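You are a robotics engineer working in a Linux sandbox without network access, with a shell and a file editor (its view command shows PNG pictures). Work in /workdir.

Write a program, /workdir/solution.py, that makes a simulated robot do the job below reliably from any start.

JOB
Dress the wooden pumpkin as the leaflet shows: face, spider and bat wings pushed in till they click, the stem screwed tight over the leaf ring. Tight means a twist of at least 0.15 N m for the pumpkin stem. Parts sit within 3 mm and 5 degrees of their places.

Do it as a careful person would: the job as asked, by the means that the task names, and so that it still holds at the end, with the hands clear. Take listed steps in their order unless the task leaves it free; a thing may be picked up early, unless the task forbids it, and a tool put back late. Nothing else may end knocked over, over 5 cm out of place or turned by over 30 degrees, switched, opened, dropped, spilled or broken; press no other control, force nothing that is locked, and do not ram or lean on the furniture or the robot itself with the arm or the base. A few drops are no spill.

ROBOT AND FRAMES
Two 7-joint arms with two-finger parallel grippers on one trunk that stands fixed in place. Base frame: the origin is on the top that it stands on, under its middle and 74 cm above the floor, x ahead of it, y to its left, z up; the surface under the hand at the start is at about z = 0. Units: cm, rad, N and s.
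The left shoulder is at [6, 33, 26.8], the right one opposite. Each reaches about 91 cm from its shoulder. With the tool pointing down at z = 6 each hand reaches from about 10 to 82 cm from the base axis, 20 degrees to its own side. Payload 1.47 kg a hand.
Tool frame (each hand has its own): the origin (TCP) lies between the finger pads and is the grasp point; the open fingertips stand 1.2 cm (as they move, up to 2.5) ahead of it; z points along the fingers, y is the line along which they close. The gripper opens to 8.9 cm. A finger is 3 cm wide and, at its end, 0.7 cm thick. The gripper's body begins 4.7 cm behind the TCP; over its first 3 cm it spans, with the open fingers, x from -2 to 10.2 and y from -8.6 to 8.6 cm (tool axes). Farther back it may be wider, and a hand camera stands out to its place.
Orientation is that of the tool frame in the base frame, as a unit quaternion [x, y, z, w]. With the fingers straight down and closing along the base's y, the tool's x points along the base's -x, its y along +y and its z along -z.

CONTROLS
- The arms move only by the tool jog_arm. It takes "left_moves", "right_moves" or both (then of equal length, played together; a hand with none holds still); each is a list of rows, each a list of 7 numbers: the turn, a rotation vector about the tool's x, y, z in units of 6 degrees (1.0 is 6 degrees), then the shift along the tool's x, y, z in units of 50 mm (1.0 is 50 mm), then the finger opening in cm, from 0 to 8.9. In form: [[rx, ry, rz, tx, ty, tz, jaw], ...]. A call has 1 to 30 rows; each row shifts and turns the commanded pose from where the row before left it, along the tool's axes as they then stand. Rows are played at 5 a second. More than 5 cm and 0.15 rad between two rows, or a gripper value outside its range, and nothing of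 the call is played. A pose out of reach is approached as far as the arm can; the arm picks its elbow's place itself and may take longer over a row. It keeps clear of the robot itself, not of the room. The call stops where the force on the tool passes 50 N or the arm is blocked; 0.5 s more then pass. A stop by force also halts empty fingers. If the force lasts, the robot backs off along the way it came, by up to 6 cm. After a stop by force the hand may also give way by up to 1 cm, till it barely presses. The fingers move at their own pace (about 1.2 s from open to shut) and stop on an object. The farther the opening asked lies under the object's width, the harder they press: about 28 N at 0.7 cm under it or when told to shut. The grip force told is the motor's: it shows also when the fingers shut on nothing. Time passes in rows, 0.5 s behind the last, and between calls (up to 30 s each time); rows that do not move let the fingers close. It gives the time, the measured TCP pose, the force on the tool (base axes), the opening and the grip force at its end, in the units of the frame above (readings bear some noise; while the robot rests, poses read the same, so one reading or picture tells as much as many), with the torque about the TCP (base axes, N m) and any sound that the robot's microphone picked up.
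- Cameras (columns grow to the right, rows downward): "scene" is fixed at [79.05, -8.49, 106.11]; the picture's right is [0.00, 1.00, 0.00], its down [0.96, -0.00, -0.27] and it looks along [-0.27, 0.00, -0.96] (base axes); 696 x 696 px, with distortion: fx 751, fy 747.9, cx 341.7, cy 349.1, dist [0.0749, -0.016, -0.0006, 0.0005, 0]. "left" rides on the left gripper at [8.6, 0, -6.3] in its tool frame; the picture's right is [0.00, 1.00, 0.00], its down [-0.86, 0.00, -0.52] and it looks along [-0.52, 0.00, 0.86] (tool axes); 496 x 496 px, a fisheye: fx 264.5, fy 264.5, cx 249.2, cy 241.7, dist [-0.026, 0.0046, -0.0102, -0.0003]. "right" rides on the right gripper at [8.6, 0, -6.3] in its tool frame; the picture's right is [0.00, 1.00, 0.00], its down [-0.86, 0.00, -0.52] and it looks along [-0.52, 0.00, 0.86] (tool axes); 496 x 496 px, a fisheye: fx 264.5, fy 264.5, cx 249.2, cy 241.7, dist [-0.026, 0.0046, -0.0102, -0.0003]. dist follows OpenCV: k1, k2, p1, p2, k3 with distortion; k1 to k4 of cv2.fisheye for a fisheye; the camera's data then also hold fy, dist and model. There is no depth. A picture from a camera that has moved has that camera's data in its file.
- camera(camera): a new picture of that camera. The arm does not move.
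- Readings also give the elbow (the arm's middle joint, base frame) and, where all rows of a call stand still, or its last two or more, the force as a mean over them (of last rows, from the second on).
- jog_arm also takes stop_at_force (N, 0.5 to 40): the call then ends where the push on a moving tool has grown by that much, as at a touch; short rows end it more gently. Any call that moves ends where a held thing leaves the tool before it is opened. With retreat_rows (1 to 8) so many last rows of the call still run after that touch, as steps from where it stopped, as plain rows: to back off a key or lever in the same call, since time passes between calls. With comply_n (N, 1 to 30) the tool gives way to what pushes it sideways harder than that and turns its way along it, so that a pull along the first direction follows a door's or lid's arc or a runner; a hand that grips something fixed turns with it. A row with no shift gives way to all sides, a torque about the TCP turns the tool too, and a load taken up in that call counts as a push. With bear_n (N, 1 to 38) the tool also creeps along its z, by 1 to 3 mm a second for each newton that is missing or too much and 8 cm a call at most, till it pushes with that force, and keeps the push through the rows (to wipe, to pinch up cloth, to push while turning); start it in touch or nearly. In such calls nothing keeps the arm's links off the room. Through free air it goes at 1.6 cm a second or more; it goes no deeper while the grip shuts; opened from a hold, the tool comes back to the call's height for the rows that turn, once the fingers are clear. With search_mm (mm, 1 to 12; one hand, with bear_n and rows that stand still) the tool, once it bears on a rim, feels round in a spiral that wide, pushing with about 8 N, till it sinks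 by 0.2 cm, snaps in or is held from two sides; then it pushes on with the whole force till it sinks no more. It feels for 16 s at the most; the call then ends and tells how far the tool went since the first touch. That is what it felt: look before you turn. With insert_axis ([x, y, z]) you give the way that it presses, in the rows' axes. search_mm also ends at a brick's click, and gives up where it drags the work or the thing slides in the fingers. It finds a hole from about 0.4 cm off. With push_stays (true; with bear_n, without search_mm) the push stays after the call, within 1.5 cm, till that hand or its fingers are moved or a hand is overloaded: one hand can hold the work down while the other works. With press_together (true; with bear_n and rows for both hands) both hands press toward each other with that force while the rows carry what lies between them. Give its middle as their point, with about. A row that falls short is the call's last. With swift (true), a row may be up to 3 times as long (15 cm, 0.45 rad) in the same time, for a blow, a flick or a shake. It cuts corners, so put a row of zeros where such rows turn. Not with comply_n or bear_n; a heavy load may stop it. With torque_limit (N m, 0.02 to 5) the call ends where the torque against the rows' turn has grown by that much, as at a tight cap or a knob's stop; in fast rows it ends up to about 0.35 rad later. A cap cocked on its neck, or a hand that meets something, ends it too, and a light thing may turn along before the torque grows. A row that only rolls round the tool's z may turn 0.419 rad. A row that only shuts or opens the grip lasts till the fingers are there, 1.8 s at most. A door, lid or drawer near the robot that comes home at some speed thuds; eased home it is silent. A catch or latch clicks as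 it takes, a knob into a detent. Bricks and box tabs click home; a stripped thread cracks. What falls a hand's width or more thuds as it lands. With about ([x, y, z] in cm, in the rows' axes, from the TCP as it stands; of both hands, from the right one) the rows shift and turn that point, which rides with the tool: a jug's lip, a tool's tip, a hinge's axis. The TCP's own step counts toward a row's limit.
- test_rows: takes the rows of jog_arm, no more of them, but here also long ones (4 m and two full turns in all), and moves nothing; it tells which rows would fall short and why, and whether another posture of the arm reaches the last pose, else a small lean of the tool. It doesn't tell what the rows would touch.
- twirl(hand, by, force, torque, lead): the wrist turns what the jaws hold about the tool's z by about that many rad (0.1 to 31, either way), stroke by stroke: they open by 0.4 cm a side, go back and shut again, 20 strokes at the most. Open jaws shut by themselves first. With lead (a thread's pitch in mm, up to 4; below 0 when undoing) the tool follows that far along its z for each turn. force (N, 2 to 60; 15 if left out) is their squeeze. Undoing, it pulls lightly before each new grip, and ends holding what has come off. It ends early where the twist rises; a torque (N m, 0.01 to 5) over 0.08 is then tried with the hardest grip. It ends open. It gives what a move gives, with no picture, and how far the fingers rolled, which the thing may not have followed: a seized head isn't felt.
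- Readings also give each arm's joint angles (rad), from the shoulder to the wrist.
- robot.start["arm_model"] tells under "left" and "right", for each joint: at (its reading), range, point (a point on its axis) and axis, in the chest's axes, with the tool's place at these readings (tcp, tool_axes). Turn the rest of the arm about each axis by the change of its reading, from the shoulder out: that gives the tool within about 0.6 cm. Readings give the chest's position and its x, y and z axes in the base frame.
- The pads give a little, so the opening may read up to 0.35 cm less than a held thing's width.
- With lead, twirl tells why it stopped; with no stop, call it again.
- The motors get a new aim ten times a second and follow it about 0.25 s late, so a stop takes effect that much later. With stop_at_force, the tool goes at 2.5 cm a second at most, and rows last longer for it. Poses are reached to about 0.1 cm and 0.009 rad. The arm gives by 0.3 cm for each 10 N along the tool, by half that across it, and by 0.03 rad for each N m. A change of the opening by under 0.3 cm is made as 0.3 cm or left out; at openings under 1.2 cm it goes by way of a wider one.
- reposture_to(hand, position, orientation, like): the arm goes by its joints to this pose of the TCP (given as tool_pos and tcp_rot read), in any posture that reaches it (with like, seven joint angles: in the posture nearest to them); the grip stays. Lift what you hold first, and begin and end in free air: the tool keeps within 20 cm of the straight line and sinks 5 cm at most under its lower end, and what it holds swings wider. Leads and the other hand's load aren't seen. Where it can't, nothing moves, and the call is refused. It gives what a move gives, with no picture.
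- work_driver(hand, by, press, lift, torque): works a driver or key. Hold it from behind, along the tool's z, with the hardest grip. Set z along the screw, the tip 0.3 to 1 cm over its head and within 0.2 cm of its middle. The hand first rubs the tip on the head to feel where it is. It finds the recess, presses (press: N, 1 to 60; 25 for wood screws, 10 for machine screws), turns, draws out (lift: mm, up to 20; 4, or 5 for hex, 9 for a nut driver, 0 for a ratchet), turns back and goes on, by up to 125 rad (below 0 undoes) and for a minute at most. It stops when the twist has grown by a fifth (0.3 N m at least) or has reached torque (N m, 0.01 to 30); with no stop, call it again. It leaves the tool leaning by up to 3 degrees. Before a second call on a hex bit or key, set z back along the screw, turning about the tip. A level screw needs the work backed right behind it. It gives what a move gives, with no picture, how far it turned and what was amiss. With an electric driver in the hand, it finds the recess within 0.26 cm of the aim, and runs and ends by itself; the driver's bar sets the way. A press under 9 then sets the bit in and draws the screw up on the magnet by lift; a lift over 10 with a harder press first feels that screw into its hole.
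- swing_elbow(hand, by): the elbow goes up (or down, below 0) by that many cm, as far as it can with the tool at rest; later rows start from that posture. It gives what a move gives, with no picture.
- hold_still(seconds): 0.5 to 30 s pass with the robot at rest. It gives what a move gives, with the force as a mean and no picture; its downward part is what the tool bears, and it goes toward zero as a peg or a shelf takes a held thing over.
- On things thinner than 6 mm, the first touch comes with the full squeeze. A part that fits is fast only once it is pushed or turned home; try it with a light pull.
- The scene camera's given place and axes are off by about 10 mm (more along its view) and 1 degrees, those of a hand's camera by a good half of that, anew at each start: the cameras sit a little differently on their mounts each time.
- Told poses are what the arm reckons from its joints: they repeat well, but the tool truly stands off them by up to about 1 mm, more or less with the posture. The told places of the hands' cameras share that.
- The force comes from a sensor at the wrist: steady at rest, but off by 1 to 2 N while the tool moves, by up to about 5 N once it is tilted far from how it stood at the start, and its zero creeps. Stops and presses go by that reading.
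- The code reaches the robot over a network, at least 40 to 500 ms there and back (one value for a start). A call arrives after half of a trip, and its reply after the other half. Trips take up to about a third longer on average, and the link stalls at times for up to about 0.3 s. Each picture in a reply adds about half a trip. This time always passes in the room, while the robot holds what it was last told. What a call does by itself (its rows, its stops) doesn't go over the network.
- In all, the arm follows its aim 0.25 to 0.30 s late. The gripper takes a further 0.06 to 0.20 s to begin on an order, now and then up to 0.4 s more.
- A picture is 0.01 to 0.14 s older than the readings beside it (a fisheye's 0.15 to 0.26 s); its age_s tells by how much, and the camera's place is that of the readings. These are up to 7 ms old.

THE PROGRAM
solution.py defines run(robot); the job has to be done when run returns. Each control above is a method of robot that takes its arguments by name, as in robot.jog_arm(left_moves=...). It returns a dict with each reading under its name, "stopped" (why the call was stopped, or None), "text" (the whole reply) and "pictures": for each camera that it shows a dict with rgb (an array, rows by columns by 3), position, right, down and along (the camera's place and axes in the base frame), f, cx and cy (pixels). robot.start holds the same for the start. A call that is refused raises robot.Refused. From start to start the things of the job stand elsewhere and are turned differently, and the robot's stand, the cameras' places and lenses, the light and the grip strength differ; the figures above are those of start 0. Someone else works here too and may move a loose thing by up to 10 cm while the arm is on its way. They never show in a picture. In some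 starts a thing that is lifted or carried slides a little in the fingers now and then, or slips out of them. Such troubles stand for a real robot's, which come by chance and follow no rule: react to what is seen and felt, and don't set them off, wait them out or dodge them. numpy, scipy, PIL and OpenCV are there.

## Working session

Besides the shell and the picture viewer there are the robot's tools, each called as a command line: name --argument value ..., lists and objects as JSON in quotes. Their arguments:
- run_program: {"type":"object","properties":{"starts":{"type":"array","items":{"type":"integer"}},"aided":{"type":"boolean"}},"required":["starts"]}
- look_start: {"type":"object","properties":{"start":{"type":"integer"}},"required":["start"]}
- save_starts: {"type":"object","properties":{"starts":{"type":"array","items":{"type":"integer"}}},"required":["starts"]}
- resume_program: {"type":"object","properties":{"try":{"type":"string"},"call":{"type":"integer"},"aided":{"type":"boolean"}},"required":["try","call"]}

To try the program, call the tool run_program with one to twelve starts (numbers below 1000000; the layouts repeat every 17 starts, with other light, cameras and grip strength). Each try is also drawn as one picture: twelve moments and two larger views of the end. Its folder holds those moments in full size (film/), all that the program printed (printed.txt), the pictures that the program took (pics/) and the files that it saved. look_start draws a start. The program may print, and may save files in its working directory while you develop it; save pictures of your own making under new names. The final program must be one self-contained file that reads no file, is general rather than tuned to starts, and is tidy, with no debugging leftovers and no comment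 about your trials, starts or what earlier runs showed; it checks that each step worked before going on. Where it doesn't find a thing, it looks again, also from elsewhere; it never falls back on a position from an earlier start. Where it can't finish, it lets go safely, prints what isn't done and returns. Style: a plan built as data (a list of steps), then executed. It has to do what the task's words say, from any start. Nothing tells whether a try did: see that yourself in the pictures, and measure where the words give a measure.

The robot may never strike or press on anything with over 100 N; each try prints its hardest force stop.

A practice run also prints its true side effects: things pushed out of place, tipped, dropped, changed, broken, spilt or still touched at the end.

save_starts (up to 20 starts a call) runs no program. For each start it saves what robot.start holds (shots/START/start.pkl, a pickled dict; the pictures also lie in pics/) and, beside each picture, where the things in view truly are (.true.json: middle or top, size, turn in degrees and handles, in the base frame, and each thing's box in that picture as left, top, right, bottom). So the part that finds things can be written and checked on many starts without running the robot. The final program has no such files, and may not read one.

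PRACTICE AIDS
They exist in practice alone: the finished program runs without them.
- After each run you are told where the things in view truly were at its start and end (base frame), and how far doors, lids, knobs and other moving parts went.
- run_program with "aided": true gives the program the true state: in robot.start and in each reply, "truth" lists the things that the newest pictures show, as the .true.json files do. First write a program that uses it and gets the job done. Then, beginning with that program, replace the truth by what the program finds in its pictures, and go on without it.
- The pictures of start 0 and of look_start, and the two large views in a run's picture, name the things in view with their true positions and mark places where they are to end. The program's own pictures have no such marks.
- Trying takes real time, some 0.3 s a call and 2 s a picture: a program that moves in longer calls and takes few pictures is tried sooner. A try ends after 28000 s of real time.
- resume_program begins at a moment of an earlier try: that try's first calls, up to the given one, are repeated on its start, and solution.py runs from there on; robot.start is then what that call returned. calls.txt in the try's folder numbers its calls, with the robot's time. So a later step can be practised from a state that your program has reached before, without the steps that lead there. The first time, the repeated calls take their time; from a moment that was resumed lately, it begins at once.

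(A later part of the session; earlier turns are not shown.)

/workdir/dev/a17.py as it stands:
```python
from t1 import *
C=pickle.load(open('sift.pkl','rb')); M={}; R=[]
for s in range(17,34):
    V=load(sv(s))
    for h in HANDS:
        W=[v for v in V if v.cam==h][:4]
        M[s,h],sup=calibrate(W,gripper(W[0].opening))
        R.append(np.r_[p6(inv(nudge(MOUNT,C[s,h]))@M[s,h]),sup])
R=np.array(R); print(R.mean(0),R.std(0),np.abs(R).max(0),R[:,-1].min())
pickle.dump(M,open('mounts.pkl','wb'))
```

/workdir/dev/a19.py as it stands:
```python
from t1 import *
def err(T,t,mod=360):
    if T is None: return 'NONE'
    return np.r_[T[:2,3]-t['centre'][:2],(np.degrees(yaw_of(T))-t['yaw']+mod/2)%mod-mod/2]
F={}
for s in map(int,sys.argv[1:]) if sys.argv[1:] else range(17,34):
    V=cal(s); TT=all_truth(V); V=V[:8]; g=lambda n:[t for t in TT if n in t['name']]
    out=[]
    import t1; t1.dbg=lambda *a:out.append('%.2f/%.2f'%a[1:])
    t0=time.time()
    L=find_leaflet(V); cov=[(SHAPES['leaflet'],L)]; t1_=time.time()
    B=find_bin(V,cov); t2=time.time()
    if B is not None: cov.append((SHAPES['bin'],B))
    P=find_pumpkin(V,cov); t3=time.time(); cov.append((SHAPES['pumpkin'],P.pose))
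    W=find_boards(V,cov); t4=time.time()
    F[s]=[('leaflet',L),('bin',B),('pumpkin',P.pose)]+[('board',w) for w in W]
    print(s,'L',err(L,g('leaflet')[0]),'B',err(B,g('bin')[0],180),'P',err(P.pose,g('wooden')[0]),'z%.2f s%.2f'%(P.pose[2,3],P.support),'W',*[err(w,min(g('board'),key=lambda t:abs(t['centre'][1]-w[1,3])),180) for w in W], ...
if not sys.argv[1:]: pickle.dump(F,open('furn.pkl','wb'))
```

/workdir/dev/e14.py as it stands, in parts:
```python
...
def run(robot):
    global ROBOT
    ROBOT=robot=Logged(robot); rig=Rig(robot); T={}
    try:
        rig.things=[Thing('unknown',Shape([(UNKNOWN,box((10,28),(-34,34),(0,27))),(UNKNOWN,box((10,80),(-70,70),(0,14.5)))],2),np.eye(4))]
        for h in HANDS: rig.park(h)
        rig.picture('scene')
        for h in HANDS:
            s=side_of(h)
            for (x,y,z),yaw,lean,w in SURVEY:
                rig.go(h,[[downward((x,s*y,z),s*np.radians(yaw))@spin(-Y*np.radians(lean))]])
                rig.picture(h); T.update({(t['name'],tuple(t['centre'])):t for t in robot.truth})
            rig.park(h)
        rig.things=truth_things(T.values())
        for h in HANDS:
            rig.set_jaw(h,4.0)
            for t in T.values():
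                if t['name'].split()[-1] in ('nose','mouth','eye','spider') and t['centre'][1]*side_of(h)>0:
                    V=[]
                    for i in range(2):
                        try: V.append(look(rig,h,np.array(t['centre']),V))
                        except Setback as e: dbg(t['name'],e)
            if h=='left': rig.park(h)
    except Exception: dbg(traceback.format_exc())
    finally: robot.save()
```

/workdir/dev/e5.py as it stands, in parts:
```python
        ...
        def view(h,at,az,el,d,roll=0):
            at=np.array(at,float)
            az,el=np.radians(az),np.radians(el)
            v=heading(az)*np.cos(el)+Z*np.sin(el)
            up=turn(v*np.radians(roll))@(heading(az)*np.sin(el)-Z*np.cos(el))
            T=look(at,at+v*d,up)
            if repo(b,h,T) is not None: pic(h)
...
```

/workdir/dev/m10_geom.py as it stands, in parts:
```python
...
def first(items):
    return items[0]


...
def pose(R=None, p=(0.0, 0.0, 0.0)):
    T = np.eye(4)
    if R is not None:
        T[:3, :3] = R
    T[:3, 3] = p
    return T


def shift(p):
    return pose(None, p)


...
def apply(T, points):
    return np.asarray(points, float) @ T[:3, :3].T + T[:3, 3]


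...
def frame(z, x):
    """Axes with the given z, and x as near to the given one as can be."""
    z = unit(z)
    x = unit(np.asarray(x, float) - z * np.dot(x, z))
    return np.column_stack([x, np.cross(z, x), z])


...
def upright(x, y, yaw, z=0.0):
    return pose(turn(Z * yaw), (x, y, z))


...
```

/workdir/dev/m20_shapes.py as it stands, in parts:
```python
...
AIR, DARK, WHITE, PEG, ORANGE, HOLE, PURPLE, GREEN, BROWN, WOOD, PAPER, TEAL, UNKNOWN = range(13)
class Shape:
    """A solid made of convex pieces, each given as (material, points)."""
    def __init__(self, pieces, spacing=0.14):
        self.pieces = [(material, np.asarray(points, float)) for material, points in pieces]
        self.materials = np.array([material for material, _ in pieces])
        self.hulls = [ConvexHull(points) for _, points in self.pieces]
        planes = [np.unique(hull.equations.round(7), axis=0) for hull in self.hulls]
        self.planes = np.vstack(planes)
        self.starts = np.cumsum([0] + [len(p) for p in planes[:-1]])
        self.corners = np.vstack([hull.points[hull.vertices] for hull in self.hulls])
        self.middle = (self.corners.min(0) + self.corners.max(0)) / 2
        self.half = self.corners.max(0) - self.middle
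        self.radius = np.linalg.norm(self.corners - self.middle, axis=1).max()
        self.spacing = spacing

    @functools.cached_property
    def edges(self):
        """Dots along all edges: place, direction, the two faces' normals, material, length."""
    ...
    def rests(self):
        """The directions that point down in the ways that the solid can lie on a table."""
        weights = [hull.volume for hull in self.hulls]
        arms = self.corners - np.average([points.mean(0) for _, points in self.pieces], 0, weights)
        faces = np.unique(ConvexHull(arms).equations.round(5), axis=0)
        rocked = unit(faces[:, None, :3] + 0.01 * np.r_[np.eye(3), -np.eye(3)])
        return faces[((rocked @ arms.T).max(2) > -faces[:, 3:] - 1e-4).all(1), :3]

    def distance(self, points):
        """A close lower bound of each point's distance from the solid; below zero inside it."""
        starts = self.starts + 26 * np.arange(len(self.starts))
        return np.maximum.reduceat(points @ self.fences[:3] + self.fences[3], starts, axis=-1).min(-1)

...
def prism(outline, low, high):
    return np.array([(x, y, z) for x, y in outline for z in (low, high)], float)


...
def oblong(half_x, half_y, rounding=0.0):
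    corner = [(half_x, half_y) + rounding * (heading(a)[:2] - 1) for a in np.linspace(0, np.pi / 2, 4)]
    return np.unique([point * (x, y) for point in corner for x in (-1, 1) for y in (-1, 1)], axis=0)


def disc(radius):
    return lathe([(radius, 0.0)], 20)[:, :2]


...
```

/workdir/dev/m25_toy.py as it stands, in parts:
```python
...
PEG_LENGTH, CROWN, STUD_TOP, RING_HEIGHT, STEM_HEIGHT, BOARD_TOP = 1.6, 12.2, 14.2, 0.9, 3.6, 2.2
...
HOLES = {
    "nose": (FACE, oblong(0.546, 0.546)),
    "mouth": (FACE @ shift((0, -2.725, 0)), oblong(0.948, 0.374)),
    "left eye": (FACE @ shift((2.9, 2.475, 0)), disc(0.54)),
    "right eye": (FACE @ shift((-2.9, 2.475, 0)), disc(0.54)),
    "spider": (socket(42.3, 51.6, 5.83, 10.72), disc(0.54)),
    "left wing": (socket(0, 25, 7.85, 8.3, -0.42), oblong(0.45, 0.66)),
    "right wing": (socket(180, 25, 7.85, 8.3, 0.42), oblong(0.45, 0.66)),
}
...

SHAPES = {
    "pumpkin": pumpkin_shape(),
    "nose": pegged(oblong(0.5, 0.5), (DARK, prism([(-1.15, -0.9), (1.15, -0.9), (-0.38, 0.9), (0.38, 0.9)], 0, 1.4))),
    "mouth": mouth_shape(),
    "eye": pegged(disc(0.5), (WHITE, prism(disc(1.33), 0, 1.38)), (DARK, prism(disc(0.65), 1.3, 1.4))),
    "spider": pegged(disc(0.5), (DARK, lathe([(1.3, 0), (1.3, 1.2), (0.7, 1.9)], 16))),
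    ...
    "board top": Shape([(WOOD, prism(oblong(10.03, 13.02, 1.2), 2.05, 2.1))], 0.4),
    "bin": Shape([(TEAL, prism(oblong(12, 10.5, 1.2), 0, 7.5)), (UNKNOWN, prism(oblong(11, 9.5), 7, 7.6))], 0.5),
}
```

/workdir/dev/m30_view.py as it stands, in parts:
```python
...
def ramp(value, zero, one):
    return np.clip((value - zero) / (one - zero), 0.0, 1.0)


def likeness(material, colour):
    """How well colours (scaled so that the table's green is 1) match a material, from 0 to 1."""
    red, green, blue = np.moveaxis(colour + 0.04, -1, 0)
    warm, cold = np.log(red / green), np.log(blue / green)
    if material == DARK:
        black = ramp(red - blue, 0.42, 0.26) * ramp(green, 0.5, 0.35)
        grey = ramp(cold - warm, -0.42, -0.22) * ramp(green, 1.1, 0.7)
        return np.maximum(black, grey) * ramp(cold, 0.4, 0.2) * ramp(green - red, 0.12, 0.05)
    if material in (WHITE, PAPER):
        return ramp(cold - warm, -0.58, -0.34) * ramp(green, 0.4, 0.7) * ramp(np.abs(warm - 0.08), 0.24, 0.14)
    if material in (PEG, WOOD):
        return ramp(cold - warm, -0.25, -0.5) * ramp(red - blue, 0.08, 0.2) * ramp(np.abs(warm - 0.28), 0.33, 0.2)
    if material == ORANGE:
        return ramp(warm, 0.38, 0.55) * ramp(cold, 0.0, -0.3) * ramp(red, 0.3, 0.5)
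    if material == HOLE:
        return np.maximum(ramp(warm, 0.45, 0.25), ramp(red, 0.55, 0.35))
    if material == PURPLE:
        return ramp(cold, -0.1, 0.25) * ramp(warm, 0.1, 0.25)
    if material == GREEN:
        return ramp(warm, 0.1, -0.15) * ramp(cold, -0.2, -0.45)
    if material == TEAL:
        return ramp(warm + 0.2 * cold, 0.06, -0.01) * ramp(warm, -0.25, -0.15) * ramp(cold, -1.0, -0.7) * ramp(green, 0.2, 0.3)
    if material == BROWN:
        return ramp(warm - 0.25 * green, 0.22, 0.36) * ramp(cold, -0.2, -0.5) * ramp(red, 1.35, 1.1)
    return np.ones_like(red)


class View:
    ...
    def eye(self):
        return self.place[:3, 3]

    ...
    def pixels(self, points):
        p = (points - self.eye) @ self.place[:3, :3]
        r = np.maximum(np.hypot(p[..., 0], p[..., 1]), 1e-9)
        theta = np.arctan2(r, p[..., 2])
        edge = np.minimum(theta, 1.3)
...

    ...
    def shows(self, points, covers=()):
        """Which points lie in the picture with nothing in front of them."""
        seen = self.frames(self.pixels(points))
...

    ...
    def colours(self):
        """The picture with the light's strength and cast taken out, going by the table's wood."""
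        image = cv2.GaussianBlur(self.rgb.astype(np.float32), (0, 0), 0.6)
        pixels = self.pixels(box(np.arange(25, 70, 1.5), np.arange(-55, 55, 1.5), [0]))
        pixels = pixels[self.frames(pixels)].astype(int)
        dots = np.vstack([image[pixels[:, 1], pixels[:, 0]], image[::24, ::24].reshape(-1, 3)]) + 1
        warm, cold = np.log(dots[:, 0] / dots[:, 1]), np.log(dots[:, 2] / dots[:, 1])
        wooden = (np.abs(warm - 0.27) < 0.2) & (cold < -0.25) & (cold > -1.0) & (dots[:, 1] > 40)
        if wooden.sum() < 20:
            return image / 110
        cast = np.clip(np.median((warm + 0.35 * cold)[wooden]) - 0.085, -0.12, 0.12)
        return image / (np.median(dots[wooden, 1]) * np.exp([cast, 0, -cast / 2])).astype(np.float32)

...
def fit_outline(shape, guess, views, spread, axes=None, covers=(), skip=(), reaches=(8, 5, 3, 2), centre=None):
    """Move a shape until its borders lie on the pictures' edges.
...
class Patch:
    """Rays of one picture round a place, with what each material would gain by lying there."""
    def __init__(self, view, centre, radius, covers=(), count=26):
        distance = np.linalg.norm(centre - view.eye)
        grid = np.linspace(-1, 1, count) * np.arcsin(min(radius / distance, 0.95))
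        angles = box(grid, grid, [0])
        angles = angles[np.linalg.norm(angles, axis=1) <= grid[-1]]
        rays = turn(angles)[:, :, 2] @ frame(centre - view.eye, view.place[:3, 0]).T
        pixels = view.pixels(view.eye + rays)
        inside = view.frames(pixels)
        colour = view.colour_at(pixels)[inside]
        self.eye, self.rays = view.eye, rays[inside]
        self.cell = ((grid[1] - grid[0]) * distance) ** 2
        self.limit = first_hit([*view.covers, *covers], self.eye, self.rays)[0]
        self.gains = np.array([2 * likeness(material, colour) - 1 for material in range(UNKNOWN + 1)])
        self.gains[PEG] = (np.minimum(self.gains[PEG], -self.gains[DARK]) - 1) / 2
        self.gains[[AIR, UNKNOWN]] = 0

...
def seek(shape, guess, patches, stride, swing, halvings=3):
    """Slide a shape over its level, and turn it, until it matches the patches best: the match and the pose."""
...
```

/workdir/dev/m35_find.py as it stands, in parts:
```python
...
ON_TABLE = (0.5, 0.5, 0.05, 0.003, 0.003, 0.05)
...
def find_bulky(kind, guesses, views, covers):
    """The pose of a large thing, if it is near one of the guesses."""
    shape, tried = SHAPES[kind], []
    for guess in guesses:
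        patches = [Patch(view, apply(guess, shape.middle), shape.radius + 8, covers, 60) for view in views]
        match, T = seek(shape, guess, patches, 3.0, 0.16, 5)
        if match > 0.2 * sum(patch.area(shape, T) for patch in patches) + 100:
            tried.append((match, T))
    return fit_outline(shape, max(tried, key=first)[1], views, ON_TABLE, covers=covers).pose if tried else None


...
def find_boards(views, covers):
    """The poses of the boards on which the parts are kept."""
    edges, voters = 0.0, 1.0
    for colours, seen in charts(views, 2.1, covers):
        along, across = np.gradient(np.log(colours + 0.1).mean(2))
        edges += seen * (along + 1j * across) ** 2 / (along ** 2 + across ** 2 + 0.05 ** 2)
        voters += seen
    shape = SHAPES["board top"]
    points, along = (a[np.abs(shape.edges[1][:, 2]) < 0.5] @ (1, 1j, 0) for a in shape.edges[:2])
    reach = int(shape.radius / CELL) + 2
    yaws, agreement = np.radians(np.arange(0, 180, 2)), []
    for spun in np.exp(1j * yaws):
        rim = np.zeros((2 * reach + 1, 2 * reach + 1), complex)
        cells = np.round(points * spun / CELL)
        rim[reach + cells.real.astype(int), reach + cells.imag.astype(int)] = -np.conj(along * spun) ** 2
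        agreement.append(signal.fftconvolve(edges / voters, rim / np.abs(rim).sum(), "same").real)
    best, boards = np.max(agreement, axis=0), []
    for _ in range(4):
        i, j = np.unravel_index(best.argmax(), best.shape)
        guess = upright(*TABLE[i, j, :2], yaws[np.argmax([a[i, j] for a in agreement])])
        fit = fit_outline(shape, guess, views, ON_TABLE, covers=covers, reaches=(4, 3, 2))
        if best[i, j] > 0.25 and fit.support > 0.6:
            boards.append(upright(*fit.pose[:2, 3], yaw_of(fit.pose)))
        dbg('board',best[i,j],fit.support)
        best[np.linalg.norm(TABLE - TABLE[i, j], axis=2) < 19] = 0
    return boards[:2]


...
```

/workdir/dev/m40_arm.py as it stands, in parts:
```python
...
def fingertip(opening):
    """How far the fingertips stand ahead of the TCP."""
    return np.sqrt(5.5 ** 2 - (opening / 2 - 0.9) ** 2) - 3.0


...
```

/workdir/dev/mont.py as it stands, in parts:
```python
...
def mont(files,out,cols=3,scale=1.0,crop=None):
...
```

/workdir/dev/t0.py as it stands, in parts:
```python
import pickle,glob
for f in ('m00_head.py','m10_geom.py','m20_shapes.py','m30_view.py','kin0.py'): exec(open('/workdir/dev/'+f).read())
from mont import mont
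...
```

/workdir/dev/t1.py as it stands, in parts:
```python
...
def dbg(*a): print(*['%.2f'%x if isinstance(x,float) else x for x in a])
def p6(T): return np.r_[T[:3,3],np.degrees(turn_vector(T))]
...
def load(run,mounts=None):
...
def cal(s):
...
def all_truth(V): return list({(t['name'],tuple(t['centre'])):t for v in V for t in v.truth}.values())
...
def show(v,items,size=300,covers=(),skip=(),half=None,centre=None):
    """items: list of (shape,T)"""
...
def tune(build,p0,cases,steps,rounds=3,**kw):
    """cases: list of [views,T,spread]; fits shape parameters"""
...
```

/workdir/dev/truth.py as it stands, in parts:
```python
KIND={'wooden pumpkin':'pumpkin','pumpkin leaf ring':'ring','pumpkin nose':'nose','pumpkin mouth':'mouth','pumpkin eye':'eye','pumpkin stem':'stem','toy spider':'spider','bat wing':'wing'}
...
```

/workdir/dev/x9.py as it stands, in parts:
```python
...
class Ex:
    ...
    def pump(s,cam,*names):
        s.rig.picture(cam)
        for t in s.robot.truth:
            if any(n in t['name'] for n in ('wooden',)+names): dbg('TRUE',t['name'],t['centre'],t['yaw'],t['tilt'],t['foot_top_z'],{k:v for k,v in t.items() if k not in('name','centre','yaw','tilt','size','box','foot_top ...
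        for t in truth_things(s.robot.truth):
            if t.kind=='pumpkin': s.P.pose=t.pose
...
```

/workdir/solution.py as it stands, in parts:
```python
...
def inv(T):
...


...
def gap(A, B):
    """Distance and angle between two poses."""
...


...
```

View /workdir/v/a.png

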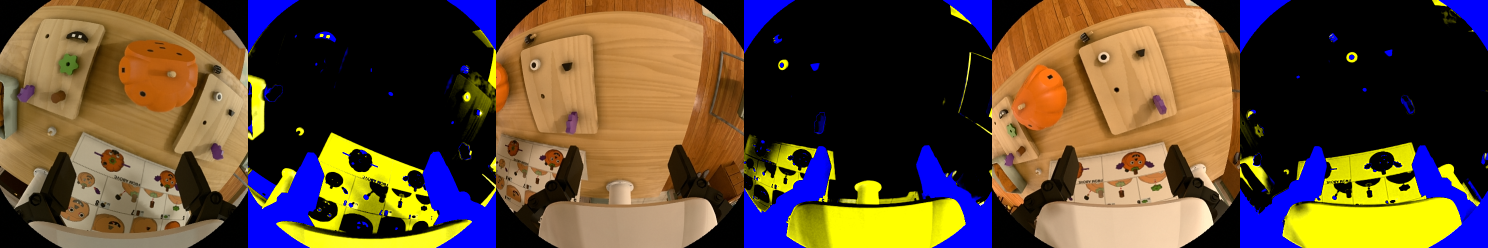

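```bash
cd /workdir/dev; python - <<'E'
s=open('m30_view.py').read()
s=s.replace('''        return image / (np.median(dots[wooden, 1]) * np.exp([cast, 0, -cast / 2])).astype(np.float32)''','''        tint = np.clip(0.6 * (np.median((cold - warm)[wooden]) + 1.5 * cast + 0.85), -0.18, 0.08)
        return image / (np.median(dots[wooden, 1]) * np.exp([cast, 0, tint - cast / 2])).astype(np.float32)''')
s=s.replace("(cold > -1.0)","(cold > -1.2)")
s=s.replace('''        self.gains[[AIR, UNKNOWN]] = 0''','''        self.gains[[PAPER, TEAL]] += 0.4
        self.gains[[AIR, UNKNOWN]] = 0''')
open('m30_view.py','w').write(s)
E
time python a19.py | sed 's/  */ /g'
```

```text
17 L [-0.31 0.01 0.4 ] B [-0.18 0.8 -0.07] P [0.22 0.01 0.71] z-0.20 s0.50 W [-0.06 0.12 -0.08] [0.08 0.04 0.03] 0.61/0.95 0.34/0.65 0 1 1 1
18 L [-0.26 -0.03 0.04] B [-0.18 0.73 -0.15] P [0.03 0.05 0.47] z-0.24 s0.59 W [-0.05 0.01 -0. ] [-0.06 -0.08 -0.01] 0.67/0.96 0.33/0.42 0 1 1 1
19 L [-0.11 0.11 -0.47] B [-0.06 0.8 -0.87] P [-0.02 0.03 -0.9 ] z-0.11 s0.65 W [ 0.04 0.02 -0.17] [-0.11 -0.08 -0.1 ] 0.62/0.90 0.32/0.68 0 1 1 1
20 L [-0.06 0.09 -0.16] B [-0.04 0.76 -0.1 ] P [0.04 0.19 0.24] z-0.17 s0.73 W [ 0.08 0.13 -0.03] [-0.03 0.12 -0.1 ] 0.65/0.95 0.35/0.45 0 1 1 1
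21 L [-0.2 0.04 -0.54] B NONE P [ 0.02 -0.04 0.92] z-0.07 s0.50 W [0.13 0.06 0.43] [-0.01 -0.04 0.16] 0.66/0.92 0.30/0.43 0 1 1 1
22 L [-0.13 0.07 -0. ] B [ -1.6 -0.83 -89.99] P [ 0.06 -0.08 0.05] z-0.10 s0.79 W [ 0.03 -0.06 0.47] [ 0.06 -0.03 -0.03] 0.68/0.90 0.33/0.43 0 1 1 1
23 L [-0.03 -0.12 0.28] B [-1.99 -0.66 89.92] P [0.09 0.02 0.65] z-0.10 s0.75 W [ 0.14 -0.06 -0.55] [ 0.14 -0.08 -0.15] 0.66/0.96 0.31/0.44 0 1 1 1
24 L [-0.18 -0.13 -0.31] B [-1.61 -1.04 89.79] P [-0.05 0.09 0.51] z-0.12 s0.61 W [-0.03 -0.21 -0.05] [-0.03 0.01 0.31] 0.65/0.94 0.32/0.29 0 0 1 1
25 L [-0.12 0.08 -0.25] B [-1.38 -0.77 89.9 ] P [ 0.04 -0.06 -0.18] z-0.21 s0.76 W [-0. 0.03 -0.01] [ 0.15 0.07 -0.09] 0.67/0.93 0.34/0.34 0 0 1 1
26 L [-0.24 -0.04 0.29] B [-1.74 -0.91 89.96] P [ 0.01 -0.13 1.04] z-0.18 s0.76 W [-0.06 -0.01 0.5 ] [ 0.05 -0.04 0.24] 0.67/0.96 0.33/0.62 0 1 1 1
27 L [-0.18 0.04 0.46] B [ -1.68 -0.84 -89.99] P [0.03 0.03 0.62] z-0.12 s0.63 W [-0.02 -0.03 -0.05] [0.11 0.04 0.05] 0.65/0.95 0.30/0.67 0 1 0 1
28 L [-0.31 -0.05 -0.13] B NONE P [-0.05 -0.05 -0.37] z-0.32 s0.77 W [ 0.05 0.13 -0.51] [-0.09 -0.13 0.02] 0.67/0.96 0.33/0.51 0 1 1 1
29 L [-0.2 0.1 0.02] B [-0.07 0.84 -0.27] P [0.06 0.13 0.14] z-0.23 s0.65 W [-0.03 0.11 -0.17] [-0.01 0.01 -0.04] 0.68/0.95 0.30/0.51 0 1 1 1
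30 L [-0.2 0.02 0.41] B [-0.05 0.82 -0.17] P [-0.12 0.05 -0.28] z-0.21 s0.67 W [-0.01 0.15 -0.12] [-0.12 0.08 0.06] 0.64/0.96 0.32/0.63 0 1 1 1
31 L [-0.26 -0.03 -0.41] B [-0.18 0.94 -0.24] P [-0.09 0.12 -0.14] z-0.15 s0.53 W [-0.11 0.17 -0.07] [-0.18 -0.04 0.35] 0.69/0.94 0.29/0.39 0 1 1 1
32 L [-0.15 0. -0.41] B [-0.19 0.77 -0.41] P [ 0.01 -0.21 0.55] z-0.31 s0.73 W [-0.05 -0.13 0.28] [-0.05 -0.15 -0.1 ] 0.64/0.92 0.41/0.55 0 1 1 1
33 L [-0.27 0. -0.2 ] B [-0.3 0.76 -0.23] P [-0.09 0.05 0.19] z-0.16 s0.66 W [-0.12 0.01 -0.09] [-0.1 -0.09 0.02] 0.60/0.89 0.32/0.66 0 1 1 1
real	0m40.476s
user	0m39.405s
sys	0m1.064s
```

```bash
cd /workdir/dev; python - <<'E'
s=open('m30_view.py').read()
a=s.index("        return ramp(warm + 0.2 * cold"); b=s.index("    if material == BROWN")
s=s[:a]+"        return ramp(cold - warm, -0.65, -0.4) * ramp(np.abs(warm + 0.05), 0.2, 0.12) * ramp(green, 0.2, 0.3)\n"+s[b:]
open('m30_view.py','w').write(s)
s=open('m25_toy.py').read().replace("oblong(12, 10.5, 1.2)","oblong(11.3, 10.5, 1.2)").replace("oblong(11, 9.5)","oblong(10.3, 9.5)")
open('m25_toy.py','w').write(s)
s=open('m35_find.py').read().replace("best[i, j] > 0.25 and fit.support > 0.6","best[i, j] > 0.45 and fit.support > 0.6").replace("        dbg('board',best[i,j],fit.support)\n","").replace("range(4):\n        i, j","range(2):\n        i, j").replace("return boards[:2]","return boards")
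open('m35_find.py','w').write(s)
E
python a19.py | sed 's/  */ /g' | cut -d' ' -f1- | sed 's/.*B/B/; s/ P.*//' | tr '\n' ' '
cat > a21.py <<'E'
from t1 import *
def pump(p):
    body=SHAPES['pumpkin'].pieces[0][1].copy()
    seats=[seat@shift(d[:3]) for (seat,_),d in zip(HOLES.values(),p[2:].reshape(-1,5))]
    for seat in seats: body -= np.maximum((body - seat[:3, 3]) @ seat[:3, 2], 0)[:, None] * seat[:3, 2]
    holes=[(HOLE,apply(seat,prism(rim*(1+d[3:]/np.abs(rim).max(0)),-.005,.01))) for seat,(_,rim),d in zip(seats,HOLES.values(),p[2:].reshape(-1,5))]
    return Shape([(ORANGE,body),(PEG,prism(disc(p[0]),CROWN-.1,p[1]))]+holes)
F=pickle.load(open('furn.pkl','rb')); cases=[]
for s in range(17,34):
    V=cal(s); t=[t for t in all_truth(V) if 'wooden pump' in t['name']][0]
    for v in V: v.truth=v.last=None
    cases.append([V[:8],upright(*t['centre'][:2],np.radians(t['yaw'])),[.1,.1,.07,.003,.003,.01]])
np.set_printoptions(linewidth=100)
p=tune(pump,np.r_[.495,14.2,np.zeros(35)],cases,np.full(37,.02),skip=(ORANGE,),rounds=3)
print(p[2:].reshape(-1,5))
print(np.array([p6(inv(c[1])@c[3].pose) for c in cases]).std(0))
mont([show(v,[(pump(p),c[3].pose)],330,skip=(ORANGE,),half=95) for c in cases[:3] for v in c[0][2:4]],'../v/a.png',3)
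E
time python a21.py
```

```text
B [-0.19 0.12 -0.09] B [-0.1 0.1 -0.03] B [-0.4 0.14 -0.35] B [-0.01 0.1 -0.02] B [-1.48 -0.01 88.69] B [-0.88 -0.83 89.91] B [-1.47 -1. 89.77] B [-0.01 -0.18 -0.16] B [-0.69 -0.78 89.79] B [-0.27 -0.06 0.01] B [-0.15 0.05 -0.06] B [ -1.94 0.26 -88.02] B [-0.87 -0.68 89.77] B [-0.06 0.11 -0.12] B [ -1.77 -0.56 -89.96] B [-1.04 -0.77 89.9 ] B [ -1.42 -0.66 -88.17] p [ 0.49 14.11  0.    0.11 -0.05  0.   -0.15  0.01 -0.06 -0.04 -0.01  0.01  0.01 -0.05 -0.03 -0.01
 -0.02  0.   -0.06 -0.05 -0.01 -0.02 -0.   -0.07 -0.08 -0.01 -0.02  0.03 -0.08 -0.04 -0.01 -0.02
 -0.04 -0.16 -0.1   0.   -0.01] 
sd [0.   0.02 0.02 0.02 0.02 0.01 0.01 0.02 0.02 0.02 0.01 0.01 0.01 0.02 0.02 0.01 0.01 0.01 0.02
 0.02 0.01 0.01 0.01 0.01 0.02 0.01 0.01 0.02 0.02 0.02 0.01 0.01 0.02 0.02 0.02 0.01 0.01] med 0.23 [0.57 0.62 0.68 0.79 0.5  0.82 0.79 0.63 0.81 0.82 0.67 0.8  0.67 0.7  0.58 0.78 0.73]
[[ 0.    0.11 -0.05  0.   -0.15]
 [ 0.01 -0.06 -0.04 -0.01  0.01]
 [ 0.01 -0.05 -0.03 -0.01 -0.02]
 [ 0.   -0.06 -0.05 -0.01 -0.02]
 [-0.   -0.07 -0.08 -0.01 -0.02]
 [ 0.03 -0.08 -0.04 -0.01 -0.02]
 [-0.04 -0.16 -0.1   0.   -0.01]]
[0.08 0.06 0.07 0.1  0.09 0.43]
real	0m42.032s
user	0m41.378s
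sys	0m0.652s
```

View /workdir/v/a.png

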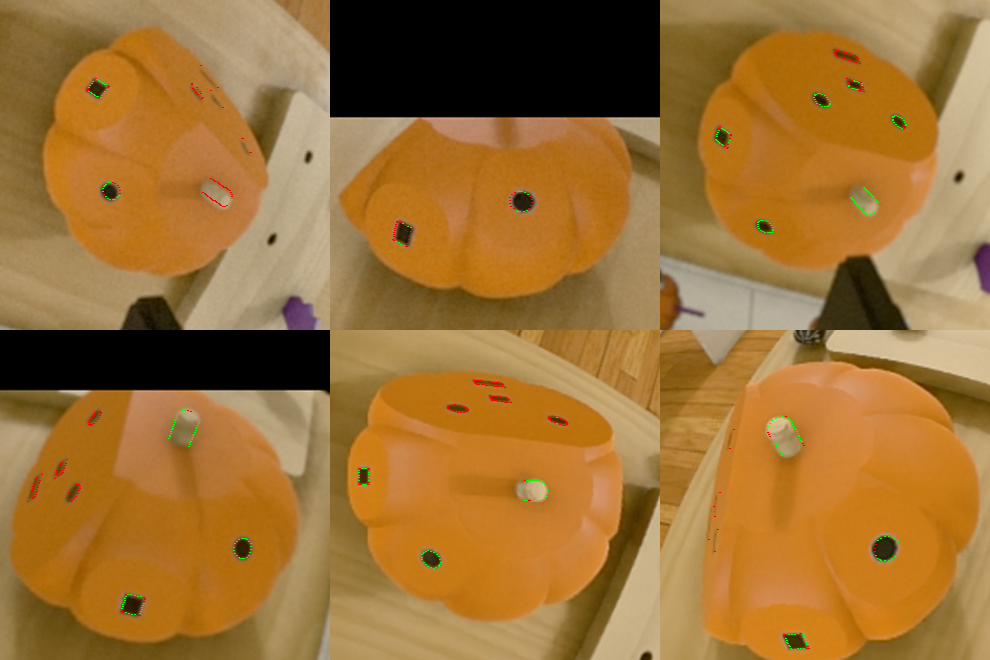

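```bash
cd /workdir/dev; python - <<'E'
s=open('m40_arm.py').read().replace("** 2) - 3.0\n","** 2) - 3.08\n")
open('m40_arm.py','w').write(s)
s=open('m25_toy.py').read().replace("7.85, 8.3, -0.42","7.85, 8.27, -0.4").replace("7.85, 8.3, 0.42","7.85, 8.27, 0.4")
open('m25_toy.py','w').write(s)
s=open('m35_find.py').read()
s=s.replace('''            tried.append((match, T))
    return fit_outline(shape, max(tried, key=first)[1], views, ON_TABLE, covers=covers).pose if tried else None''','''            fit = fit_outline(shape, T, views, ON_TABLE, covers=covers, reaches=(20, 12, 6, 3, 2))
            tried.append((fit.support * fit.length, fit.pose))
    return max(tried, key=first)[1] if tried else None''')
open('m35_find.py','w').write(s)
E
python a17.py; python a19.py | sed 's/  */ /g' | cut -c1-120
cat > a22.py <<'E'
from t1 import *
ims={k:[] for k in ('nose','mouth','eye','spider')}
for s in range(17,34):
    V=cal(s); TT=all_truth(V); i=8
    for t in TT:
        k=KIND.get(t['name'])
        if k in ims:
            c=np.array(t['centre']); W=[v for v in V[8:] if v.shows(c[None])[0]]
            if not W: continue
            v=min(W,key=lambda v:np.linalg.norm(v.eye-c)); u=v.pixels(c); half=(3.6 if k=='mouth' else 2.3)/np.linalg.norm(v.eye-c)*264; z=60/half
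            im=cv2.warpAffine((255*(v.rgb/255.)**.6).astype(np.uint8),np.array([[z,0,60-z*u[0]],[0,z,60-z*u[1]]]),(120,120),flags=cv2.INTER_CUBIC)
            cv2.putText(im,'%d %d %.1f'%(s,t['tilt'],c[2]),(2,10),0,.35,(0,0,255)); ims[k].append((-t['tilt'],im))
            if t['tilt']>0 or c[2]<2: print(k,s,t['tilt'],t['size'],t['foot_top_z'],end=' | ')
mont([im for k in ims for _,im in (sorted(ims[k],key=first)[::2] if k=='eye' else sorted(ims[k],key=first))[:11]],'../v/a.png',11)
E
python a22.py
```

```text
[-0.01  0.04 -0.01  0.03 -0.01 -0.    0.89] [0.03 0.07 0.11 0.07 0.05 0.1  0.03] [0.07 0.18 0.24 0.19 0.09 0.22 0.94] 0.8448527898429758
17 L [-0.32 0.01 0.4 ] B [-0.2 0.13 -0.1 ] P [0.2 0.07 0.55] z-0.16 s0.54 W [-0.06 0.12 -0.08] [0.08 0.03 0.03] 0 1 1 1
18 L [-0.27 -0.02 0.04] B [-0.09 0.12 -0.02] P [0.06 0.04 0.54] z-0.18 s0.60 W [-0.05 0.02 -0. ] [-0.06 -0.08 -0.01] 0 1
19 L [-0.11 0.11 -0.47] B [-0.38 0.17 -0.28] P [-0.02 0.06 -0.94] z-0.05 s0.66 W [ 0.03 -0.11 -0.15] [-0.12 -0.08 -0.1 ]
20 L [-0.07 0.08 -0.15] B [-0.01 0.11 -0. ] P [0.03 0.2 0.23] z-0.11 s0.72 W [ 0.07 0.13 -0.03] [-0.03 0.12 -0.09] 0 1 1
21 L [-0.2 0.04 -0.55] B [-1.18 0.63 0.35] P [-0. -0.05 0.82] z-0.00 s0.50 W [0.13 0.06 0.43] [-0.01 -0.04 0.16] 0 1 1 1
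22 L [-0.13 0.07 -0. ] B [-0.1 0.03 -0.08] P [ 0.08 -0.06 0.04] z-0.04 s0.79 W [ 0.06 -0.04 -0.03] [ 0.02 -0.06 0.47] 0 
23 L [-0.05 -0.11 0.27] B [-0.46 -0.18 -0.33] P [0.08 0.02 0.64] z-0.05 s0.75 W [ 0.14 -0.08 -0.15] [ 0.14 -0.06 -0.54] 
24 L [-0.19 -0.12 -0.3 ] B [-0. -0.17 -0.16] P [-0.09 0.06 0.58] z-0.05 s0.61 W [-0.03 -0.21 -0.05] [-0.04 0.01 0.31] 0 
25 L [-0.12 0.08 -0.25] B [ 0.21 0.1 -0.11] P [ 0.04 -0.08 -0.19] z-0.16 s0.76 W [-0. 0.03 -0. ] [ 0.15 0.07 -0.1 ] 0 1 
26 L [-0.24 -0.04 0.29] B [-0.27 -0.04 0.01] P [ 0. -0.14 1.05] z-0.12 s0.76 W [-0.06 -0.01 0.5 ] [ 0.05 -0.04 0.24] 0 1
27 L [-0.18 0.04 0.45] B [-0.14 0.08 -0.11] P [0.02 0.04 0.59] z-0.05 s0.63 W [-0.02 -0.03 -0.04] [0.11 0.04 0.05] 0 1 0
28 L [-0.32 -0.04 -0.15] B [ -1.96 0.3 -87.92] P [-0.03 -0.05 -0.45] z-0.26 s0.77 W [-0.1 -0.13 0.02] [ 0.04 0.14 -0.51]
29 L [-0.21 0.11 0.01] B [-0.02 0.18 -0.25] P [0.09 0.15 0.1 ] z-0.16 s0.65 W [-0.03 0.11 -0.17] [-0.01 0.01 -0.04] 0 1 
30 L [-0.2 0.03 0.37] B [-0.06 0.12 -0.13] P [-0.15 0.05 -0.21] z-0.14 s0.67 W [-0.01 0.15 -0.12] [-0.12 0.08 0.06] 0 1 
31 L [-0.27 -0.01 -0.41] B [-0.13 0.29 -0.11] P [-0.08 0.14 -0.16] z-0.10 s0.53 W [-0.11 0.17 -0.07] [-0.18 -0.04 0.35] 
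32 L [-0.15 0. -0.42] B [-0.22 0.09 -0.17] P [ 0.03 -0.21 0.43] z-0.25 s0.74 W [-0.05 -0.13 0.28] [-0.05 -0.15 -0.1 ] 0 
33 L [-0.28 -0.01 -0.2 ] B [-0.24 0.12 0.21] P [-0.09 0.05 0.17] z-0.09 s0.67 W [-0.12 0.01 -0.09] [-0.16 -0.08 0.06] 0 
mouth 17 90 [5.6, 2.4, 3.0] [0.0, 2.4] | eye 17 63 [2.7, 2.7, 3.0] [-1.0, 3.1] | eye 17 0 [2.7, 2.7, 3.0] [0.0, 3.0] | spider 17 90 [2.6, 2.6, 3.5] [0.0, 2.6] | nose 18 90 [2.4, 1.8, 3.0] [0.0, 1.8] | mouth 18 90 [5.6, 2.4, 3.0] [0.0, 2.4] | eye 18 64 [2.7, 2.7, 3.0] [-1.3, 3.4] | eye 18 64 [2.7, 2.7, 3.0] [-1.2, 3.4] | spider 18 90 [2.6, 2.6, 3.5] [0.0, 2.6] | eye 19 180 [2.7, 2.7, 3.0] [0.0, 3.0] | spider 19 90 [2.6, 2.6, 3.5] [0.0, 2.6] | nose 20 90 [2.4, 1.8, 3.0] [0.0, 1.8] | eye 20 180 [2.7, 2.7, 3.0] [0.0, 3.0] | eye 20 180 [2.7, 2.7, 3.0] [0.0, 3.0] | nose 21 90 [2.4, 1.8, 3.0] [0.0, 1.8] | eye 21 0 [2.7, 2.7, 3.0] [0.0, 3.0] | eye 21 180 [2.7, 2.7, 3.0] [0.0, 3.0] | spider 21 90 [2.6, 2.6, 3.5] [0.0, 2.6] | nose 22 90 [2.4, 1.8, 3.0] [0.0, 1.8] | eye 22 94 [2.7, 2.7, 3.0] [-0.6, 3.4] | mouth 23 180 [5.6, 2.4, 3.0] [0.0, 3.0] | eye 23 94 [2.7, 2.7, 3.0] [-0.3, 3.0] | spider 23 90 [2.6, 2.6, 3.5] [-0.6, 3.1] | eye 24 63 [2.7, 2.7, 3.0] [-1.1, 3.3] | eye 24 180 [2.7, 2.7, 3.0] [0.0, 3.0] | spider 24 90 [2.6, 2.6, 3.5] [-0.2, 2.8] | nose 25 90 [2.4, 1.8, 3.0] [0.0, 1.8] | mouth 25 60 [5.6, 2.4, 3.0] [-0.8, 2.8] | eye 25 94 [2.7, 2.7, 3.0] [-0.3, 3.0] | eye 25 0 [2.7, 2.7, 3.0] [0.0, 3.0] | spider 25 90 [2.6, 2.6, 3.5] [0.0, 2.6] | nose 26 90 [2.4, 1.8, 3.0] [0.0, 1.8] | eye 26 180 [2.7, 2.7, 3.0] [0.0, 3.0] | eye 26 180 [2.7, 2.7, 3.0] [0.0, 3.0] | spider 26 90 [2.6, 2.6, 3.5] [0.0, 2.6] | nose 27 90 [2.4, 1.8, 3.0] [0.0, 1.8] | mouth 27 90 [5.6, 2.4, 3.0] [-0.3, 2.6] | eye 27 180 [2.7, 2.7, 3.0] [0.0, 3.0] | eye 27 180 [2.7, 2.7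, 3.0] [0.0, 3.0] | spider 27 90 [2.6, 2.6, 3.5] [0.0, 2.6] | nose 28 90 [2.4, 1.8, 3.0] [0.0, 1.8] | eye 28 180 [2.7, 2.7, 3.0] [0.0, 3.0] | eye 28 63 [2.7, 2.7, 3.0] [-1.0, 3.1] | spider 28 90 [2.6, 2.6, 3.5] [0.0, 2.6] | nose 29 90 [2.4, 1.8, 3.0] [0.0, 1.8] | mouth 29 90 [5.6, 2.4, 3.0] [-0.3, 2.6] | eye 29 0 [2.7, 2.7, 3.0] [0.0, 3.0] | eye 29 0 [2.7, 2.7, 3.0] [0.0, 3.0] | spider 29 90 [2.6, 2.6, 3.5] [0.0, 2.6] | eye 30 180 [2.7, 2.7, 3.0] [0.0, 3.0] | eye 30 63 [2.7, 2.7, 3.0] [-1.1, 3.2] | spider 30 90 [2.6, 2.6, 3.5] [0.0, 2.6] | nose 31 90 [2.4, 1.8, 3.0] [0.0, 1.8] | eye 31 0 [2.7, 2.7, 3.0] [0.0, 3.0] | eye 31 180 [2.7, 2.7, 3.0] [0.0, 3.0] | nose 32 90 [2.4, 1.8, 3.0] [0.0, 1.8] | mouth 32 180 [5.6, 2.4, 3.0] [0.0, 3.0] | eye 32 180 [2.7, 2.7, 3.0] [0.0, 3.0] | eye 32 180 [2.7, 2.7, 3.0] [0.0, 3.0] | nose 33 90 [2.4, 1.8, 3.0] [0.0, 1.8] | eye 33 180 [2.7, 2.7, 3.0] [0.0, 3.0] | eye 33 180 [2.7, 2.7, 3.0] [0.0, 3.0] | spider 33 90 [2.6, 2.6, 3.5] [0.0, 2.6] | 
```

View /workdir/v/a.png

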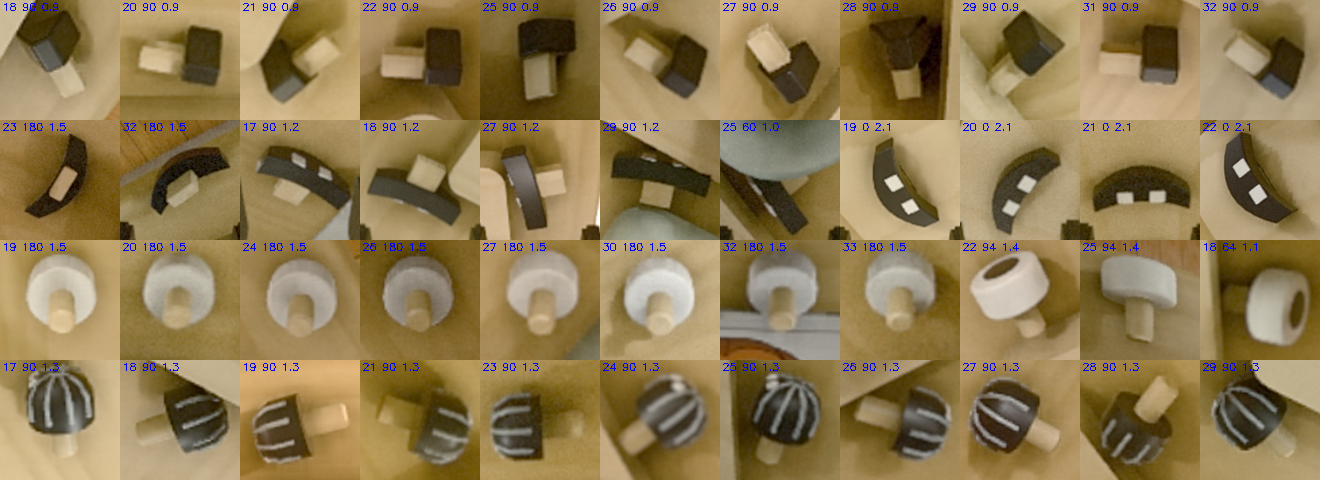

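```bash
cd /workdir/dev; python - <<'E'
s=open('m25_toy.py').read()
s=s.replace('''SHAPES = {''','''PARTS = {"nose": DARK, "mouth": DARK, "spider": DARK, "eye": WHITE, "wing": PURPLE, "ring": GREEN, "stem": BROWN}
ROUND = ("eye", "spider", "ring", "stem")
PEGGED = ("nose", "mouth", "eye", "spider", "wing")
SHAPES = {''')
open('m25_toy.py','w').write(s)
s=open('m20_shapes.py').read()
s=s.replace('''        self.spacing = spacing
''','''        self.spacing = spacing
        head = np.vstack([points for material, points in self.pieces if material != PEG])
        self.head = (head.min(0) + head.max(0)) / 2
''')
open('m20_shapes.py','w').write(s)
E
cat >> m35_find.py <<'E'


Sighting = collections.namedtuple("Sighting", "merit kind pose support")


def lying_poses(kind, place, boards):
    """The ways in which a part may lie or stand with its head at a place: a list of turned poses for each."""
    shape = SHAPES[kind]
    downs = shape.rests
    if kind in ROUND:
        downs = downs[np.unique(downs[:, 2].round(1), return_index=True)[1]]
    outside = min([SHAPES["board"].distance(apply(inv(board), (*place[:2], 1.1))) for board in boards] + [9.0])
    levels = [0.0] * bool(outside > -1.0) + [BOARD_TOP] * bool(outside < 0.0)
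    stances = [pose(frame(-down, (0.7, 0.5, 0.3)).T) for down in downs]
    stances = [shift((level - apply(T, shape.corners)[:, 2].min()) * Z) @ T for T in stances for level in levels]
    if kind in PEGGED and outside < -1.0:
        stances.append(shift(BOARD_TOP * Z))
    for T in stances:
        yaws = np.arange(1 if kind in ("eye", "spider") and abs(T[2, 2]) > 0.99 else 16) * np.pi / 8
        yield [upright(*place[:2], yaw) @ shift(-apply(T, shape.head) * (1, 1, 0)) @ T for yaw in yaws]


def refit(kind, guess, views, covers, doubt=0.3):
    """Fit a part that lies near a pose."""
    axes = frame(Z, guess[:3, 2] + 1e-3 * guess[:3, 0])
    rocking = 0.15 if kind == "mouth" and abs(guess[2, 2]) < 0.9 else 0.02
    return fit_outline(SHAPES[kind], guess, views, (doubt, doubt, 0.08, rocking, 0.03, doubt), axes, covers)


def identify(place, kinds, views, covers, boards):
    """Which of some kinds of part lies at a place, and how; the likeliest first."""
    views = [view for view in views if view.shows(place + np.eye(3), covers).any()]
    views = sorted(views, key=lambda view: np.linalg.norm(view.eye - place))[:5]
    radius = max(SHAPES[kind].radius for kind in kinds) + 1.0
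    patches = [Patch(view, place, radius, covers, 34) for view in views]
    rough = []
    for kind in kinds if views else ():
        shape = SHAPES[kind]
        for poses in lying_poses(kind, place, boards):
            best = max(poses, key=lambda T: sum(patch.match(shape, T) for patch in patches))
            moved = shift(apply(seek(shape, best, patches, 0.4, 0.0, 2)[1], shape.head) - apply(best, shape.head))
            matches = np.array([sum(patch.match(shape, moved @ T) for patch in patches) for T in poses])
            peaks = np.flatnonzero(matches == ndimage.maximum_filter1d(matches, 5, mode="wrap"))
            rough += [(matches[i], kind, moved @ poses[i]) for i in peaks]
    sightings = []
    for _, kind, guess in sorted(rough, key=first, reverse=True)[:8]:
        shape = SHAPES[kind]
        fit = refit(kind, seek(shape, guess, patches, 0.2, 0.2, 2)[1], views, covers)
        match = sum(patch.match(shape, fit.pose) for patch in patches) / len(patches)
        sightings.append(Sighting(max(match, 0.0) * fit.support, kind, fit.pose, fit.support))
    return sorted(sightings, key=first, reverse=True)
E
cat > a23.py <<'E'
from t1 import *
F=pickle.load(open('furn.pkl','rb')); OUT={}
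MID={'nose':(0,0,-.1),'mouth':(0,0,-.1),'eye':(0,0,-.1),'spider':(0,0,.15),'ring':(0,0,.45),'stem':(0,0,1.8),'wing':(0,.4,2.7)}
if __name__=='__main__':
  for k in PARTS: print(k,len(SHAPES[k].rests),np.unique(np.degrees(np.arccos(-SHAPES[k].rests[:,2])).round()))
  for s in map(int,sys.argv[2:]):
    V=cal(s); TT=all_truth(V); cov=[(SHAPES[k],T) for k,T in F[s] if k!='board']; B=[T for k,T in F[s] if k=='board']
    for t in TT:
        k=KIND.get(t['name'])
        if k in PARTS and (k in ('nose','mouth','eye','spider') or s<21):
            t0=time.time(); S=identify(np.array(t['centre']),[a for a in PARTS if PARTS[a]==PARTS[k]],V,cov+[(SHAPES['board'],b) for b in B],B)
            b=S[0]; e=apply(b.pose,MID[b.kind])-t['centre']; tilt=np.degrees(np.arccos(np.clip(b.pose[2,2],-1,1)))
            alt=[x for x in S if x.kind!=b.kind or x.pose[:3,2]@b.pose[:3,2]<.9 or (k not in ROUND and gap(x.pose,b.pose)[1]>.5)]
            bad=b.kind!=k or np.linalg.norm(e)>.4 or abs(tilt-t['tilt'])>8
            OUT[s,k,tuple(t['centre'])]=(b,t,bad)
            if bad or b.support<.5 or (alt and alt[0].merit>.8*b.merit): print(s,k,t['tilt'],'->',b.kind,'%.0f'%tilt,e,'m %.2f s %.2f'%(b.merit,b.support),'alt',alt and '%s %.2f'%(alt[0].kind,alt[0].merit),'BAD'*bool(bad),'%.1fs'%(time.time()-t0))
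  pickle.dump({k:(tuple(v[0]),*v[1:]) for k,v in OUT.items()},open(sys.argv[1],'wb'))
E
(python a23.py id1.pkl 17 18 19 20 21 22 23 > o1.txt 2>&1 & python a23.py id2.pkl 24 25 26 27 28 29 30 31 32 33 > o2.txt 2>&1; wait); cat o1.txt; tail -n +8 o2.txt
```

```text
nose 8 [  0.  68.  90. 180.]
mouth 11 [  0.  40.  63.  64.  68.  90. 180.]
spider 34 [  0.  90. 130. 180.]
eye 42 [  0.  63.  90. 180.]
wing 7 [  0.  68.  79.  90. 106.]
ring 84 [  0.  90. 180.]
stem 10 [  0.  90. 180.]
17 ring 0 -> ring 179 [-0.11  0.11 -0.03] m 13.47 s 0.83 alt ring 13.44 BAD 1.8s
17 stem 0 -> stem 179 [-0.12  0.08 -0.09] m 2.96 s 0.55 alt [] BAD 0.7s
17 spider 90 -> spider 90 [-0.17  0.12 -0.28] m 1.02 s 0.42 alt nose 0.92  2.4s
18 ring 0 -> ring 1 [-0.05  0.04 -0.02] m 12.97 s 0.80 alt ring 12.82  1.6s
18 eye 64 -> eye 62 [-0.07 -0.03  0.07] m 0.36 s 0.49 alt eye 0.35  0.9s
18 stem 0 -> stem 179 [-0.01  0.03 -0.04] m 4.37 s 0.72 alt [] BAD 0.6s
18 spider 90 -> spider 89 [-0.01  0.95 -0.01] m 1.53 s 0.48 alt spider 1.15 BAD 2.2s
19 ring 0 -> ring 179 [0.04 0.02 0.01] m 11.63 s 0.81 alt ring 11.59 BAD 1.5s
20 ring 0 -> ring 179 [ 0.07  0.12 -0.02] m 9.48 s 0.75 alt ring 9.48 BAD 1.6s
21 spider 90 -> nose 86 [-0.03  0.14 -0.24] m 0.42 s 0.40 alt nose 0.40 BAD 2.4s
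22 nose 90 -> nose 88 [ 0.14 -0.03 -0.03] m 1.14 s 0.60 alt nose 1.02  2.8s
25 nose 90 -> nose 89 [-0.11  0.05 -0.1 ] m 1.51 s 0.66 alt nose 1.23  2.8s
26 nose 90 -> nose 88 [ 0.08 -0.07 -0.12] m 1.00 s 0.58 alt nose 0.90  2.7s
27 nose 90 -> nose 87 [ 0.05  0.01 -0.06] m 1.59 s 0.62 alt nose 1.29  2.5s
31 nose 90 -> nose 88 [-0.05 -0.06 -0.13] m 1.43 s 0.65 alt nose 1.16  2.5s
33 nose 90 -> nose 90 [-0.14  0.03 -0.21] m 1.22 s 0.59 alt nose 1.02  2.7s
```

```bash
cd /workdir/dev; cat > a24.py <<'E'
from a23 import *
I={**pickle.load(open('id1.pkl','rb')),**pickle.load(open('id2.pkl','rb'))}
def cases(kind,n=3,starts=range(17,34),cond=lambda t:True):
    out=[]
    for s in starts:
        sel=[(b,t) for (s2,k,_),(b,t,bad) in I.items() if s2==s and k==kind and (not bad or k in('ring','stem')) and cond(t)]
        if not sel: continue
        V=cal(s)
        for v in V: v.truth=v.last=None; v.covers+=[(SHAPES[k],T) for k,T in F[s]]
        for b,t in sel:
            c=apply(b[2],SHAPES[kind].head); W=sorted([v for v in V if v.shows(c[None]+[0,0,.8])[0]],key=lambda v:np.linalg.norm(v.eye-c))[:n]
            out.append([W,b[2],[.2,.2,.08]+([.1,.1] if kind=='mouth' and t['tilt']==90 else [.02,.02])+[.2]])
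    return out
if __name__=='__main__':
    ims=[]
    for k,ss in (('nose',(17,19,23,24,18,20,22,26,27,31)),('mouth',(19,22,23,17,27)),('spider',(20,22,19,26,27)),('wing',(17,18))):
        ims+=[show(c[0][0],[(SHAPES[k],c[1])],216) for c in cases(k,1,ss)]
    mont(ims,'../v/a.png',6)
E
python a24.py
```

```text
(no output)
```

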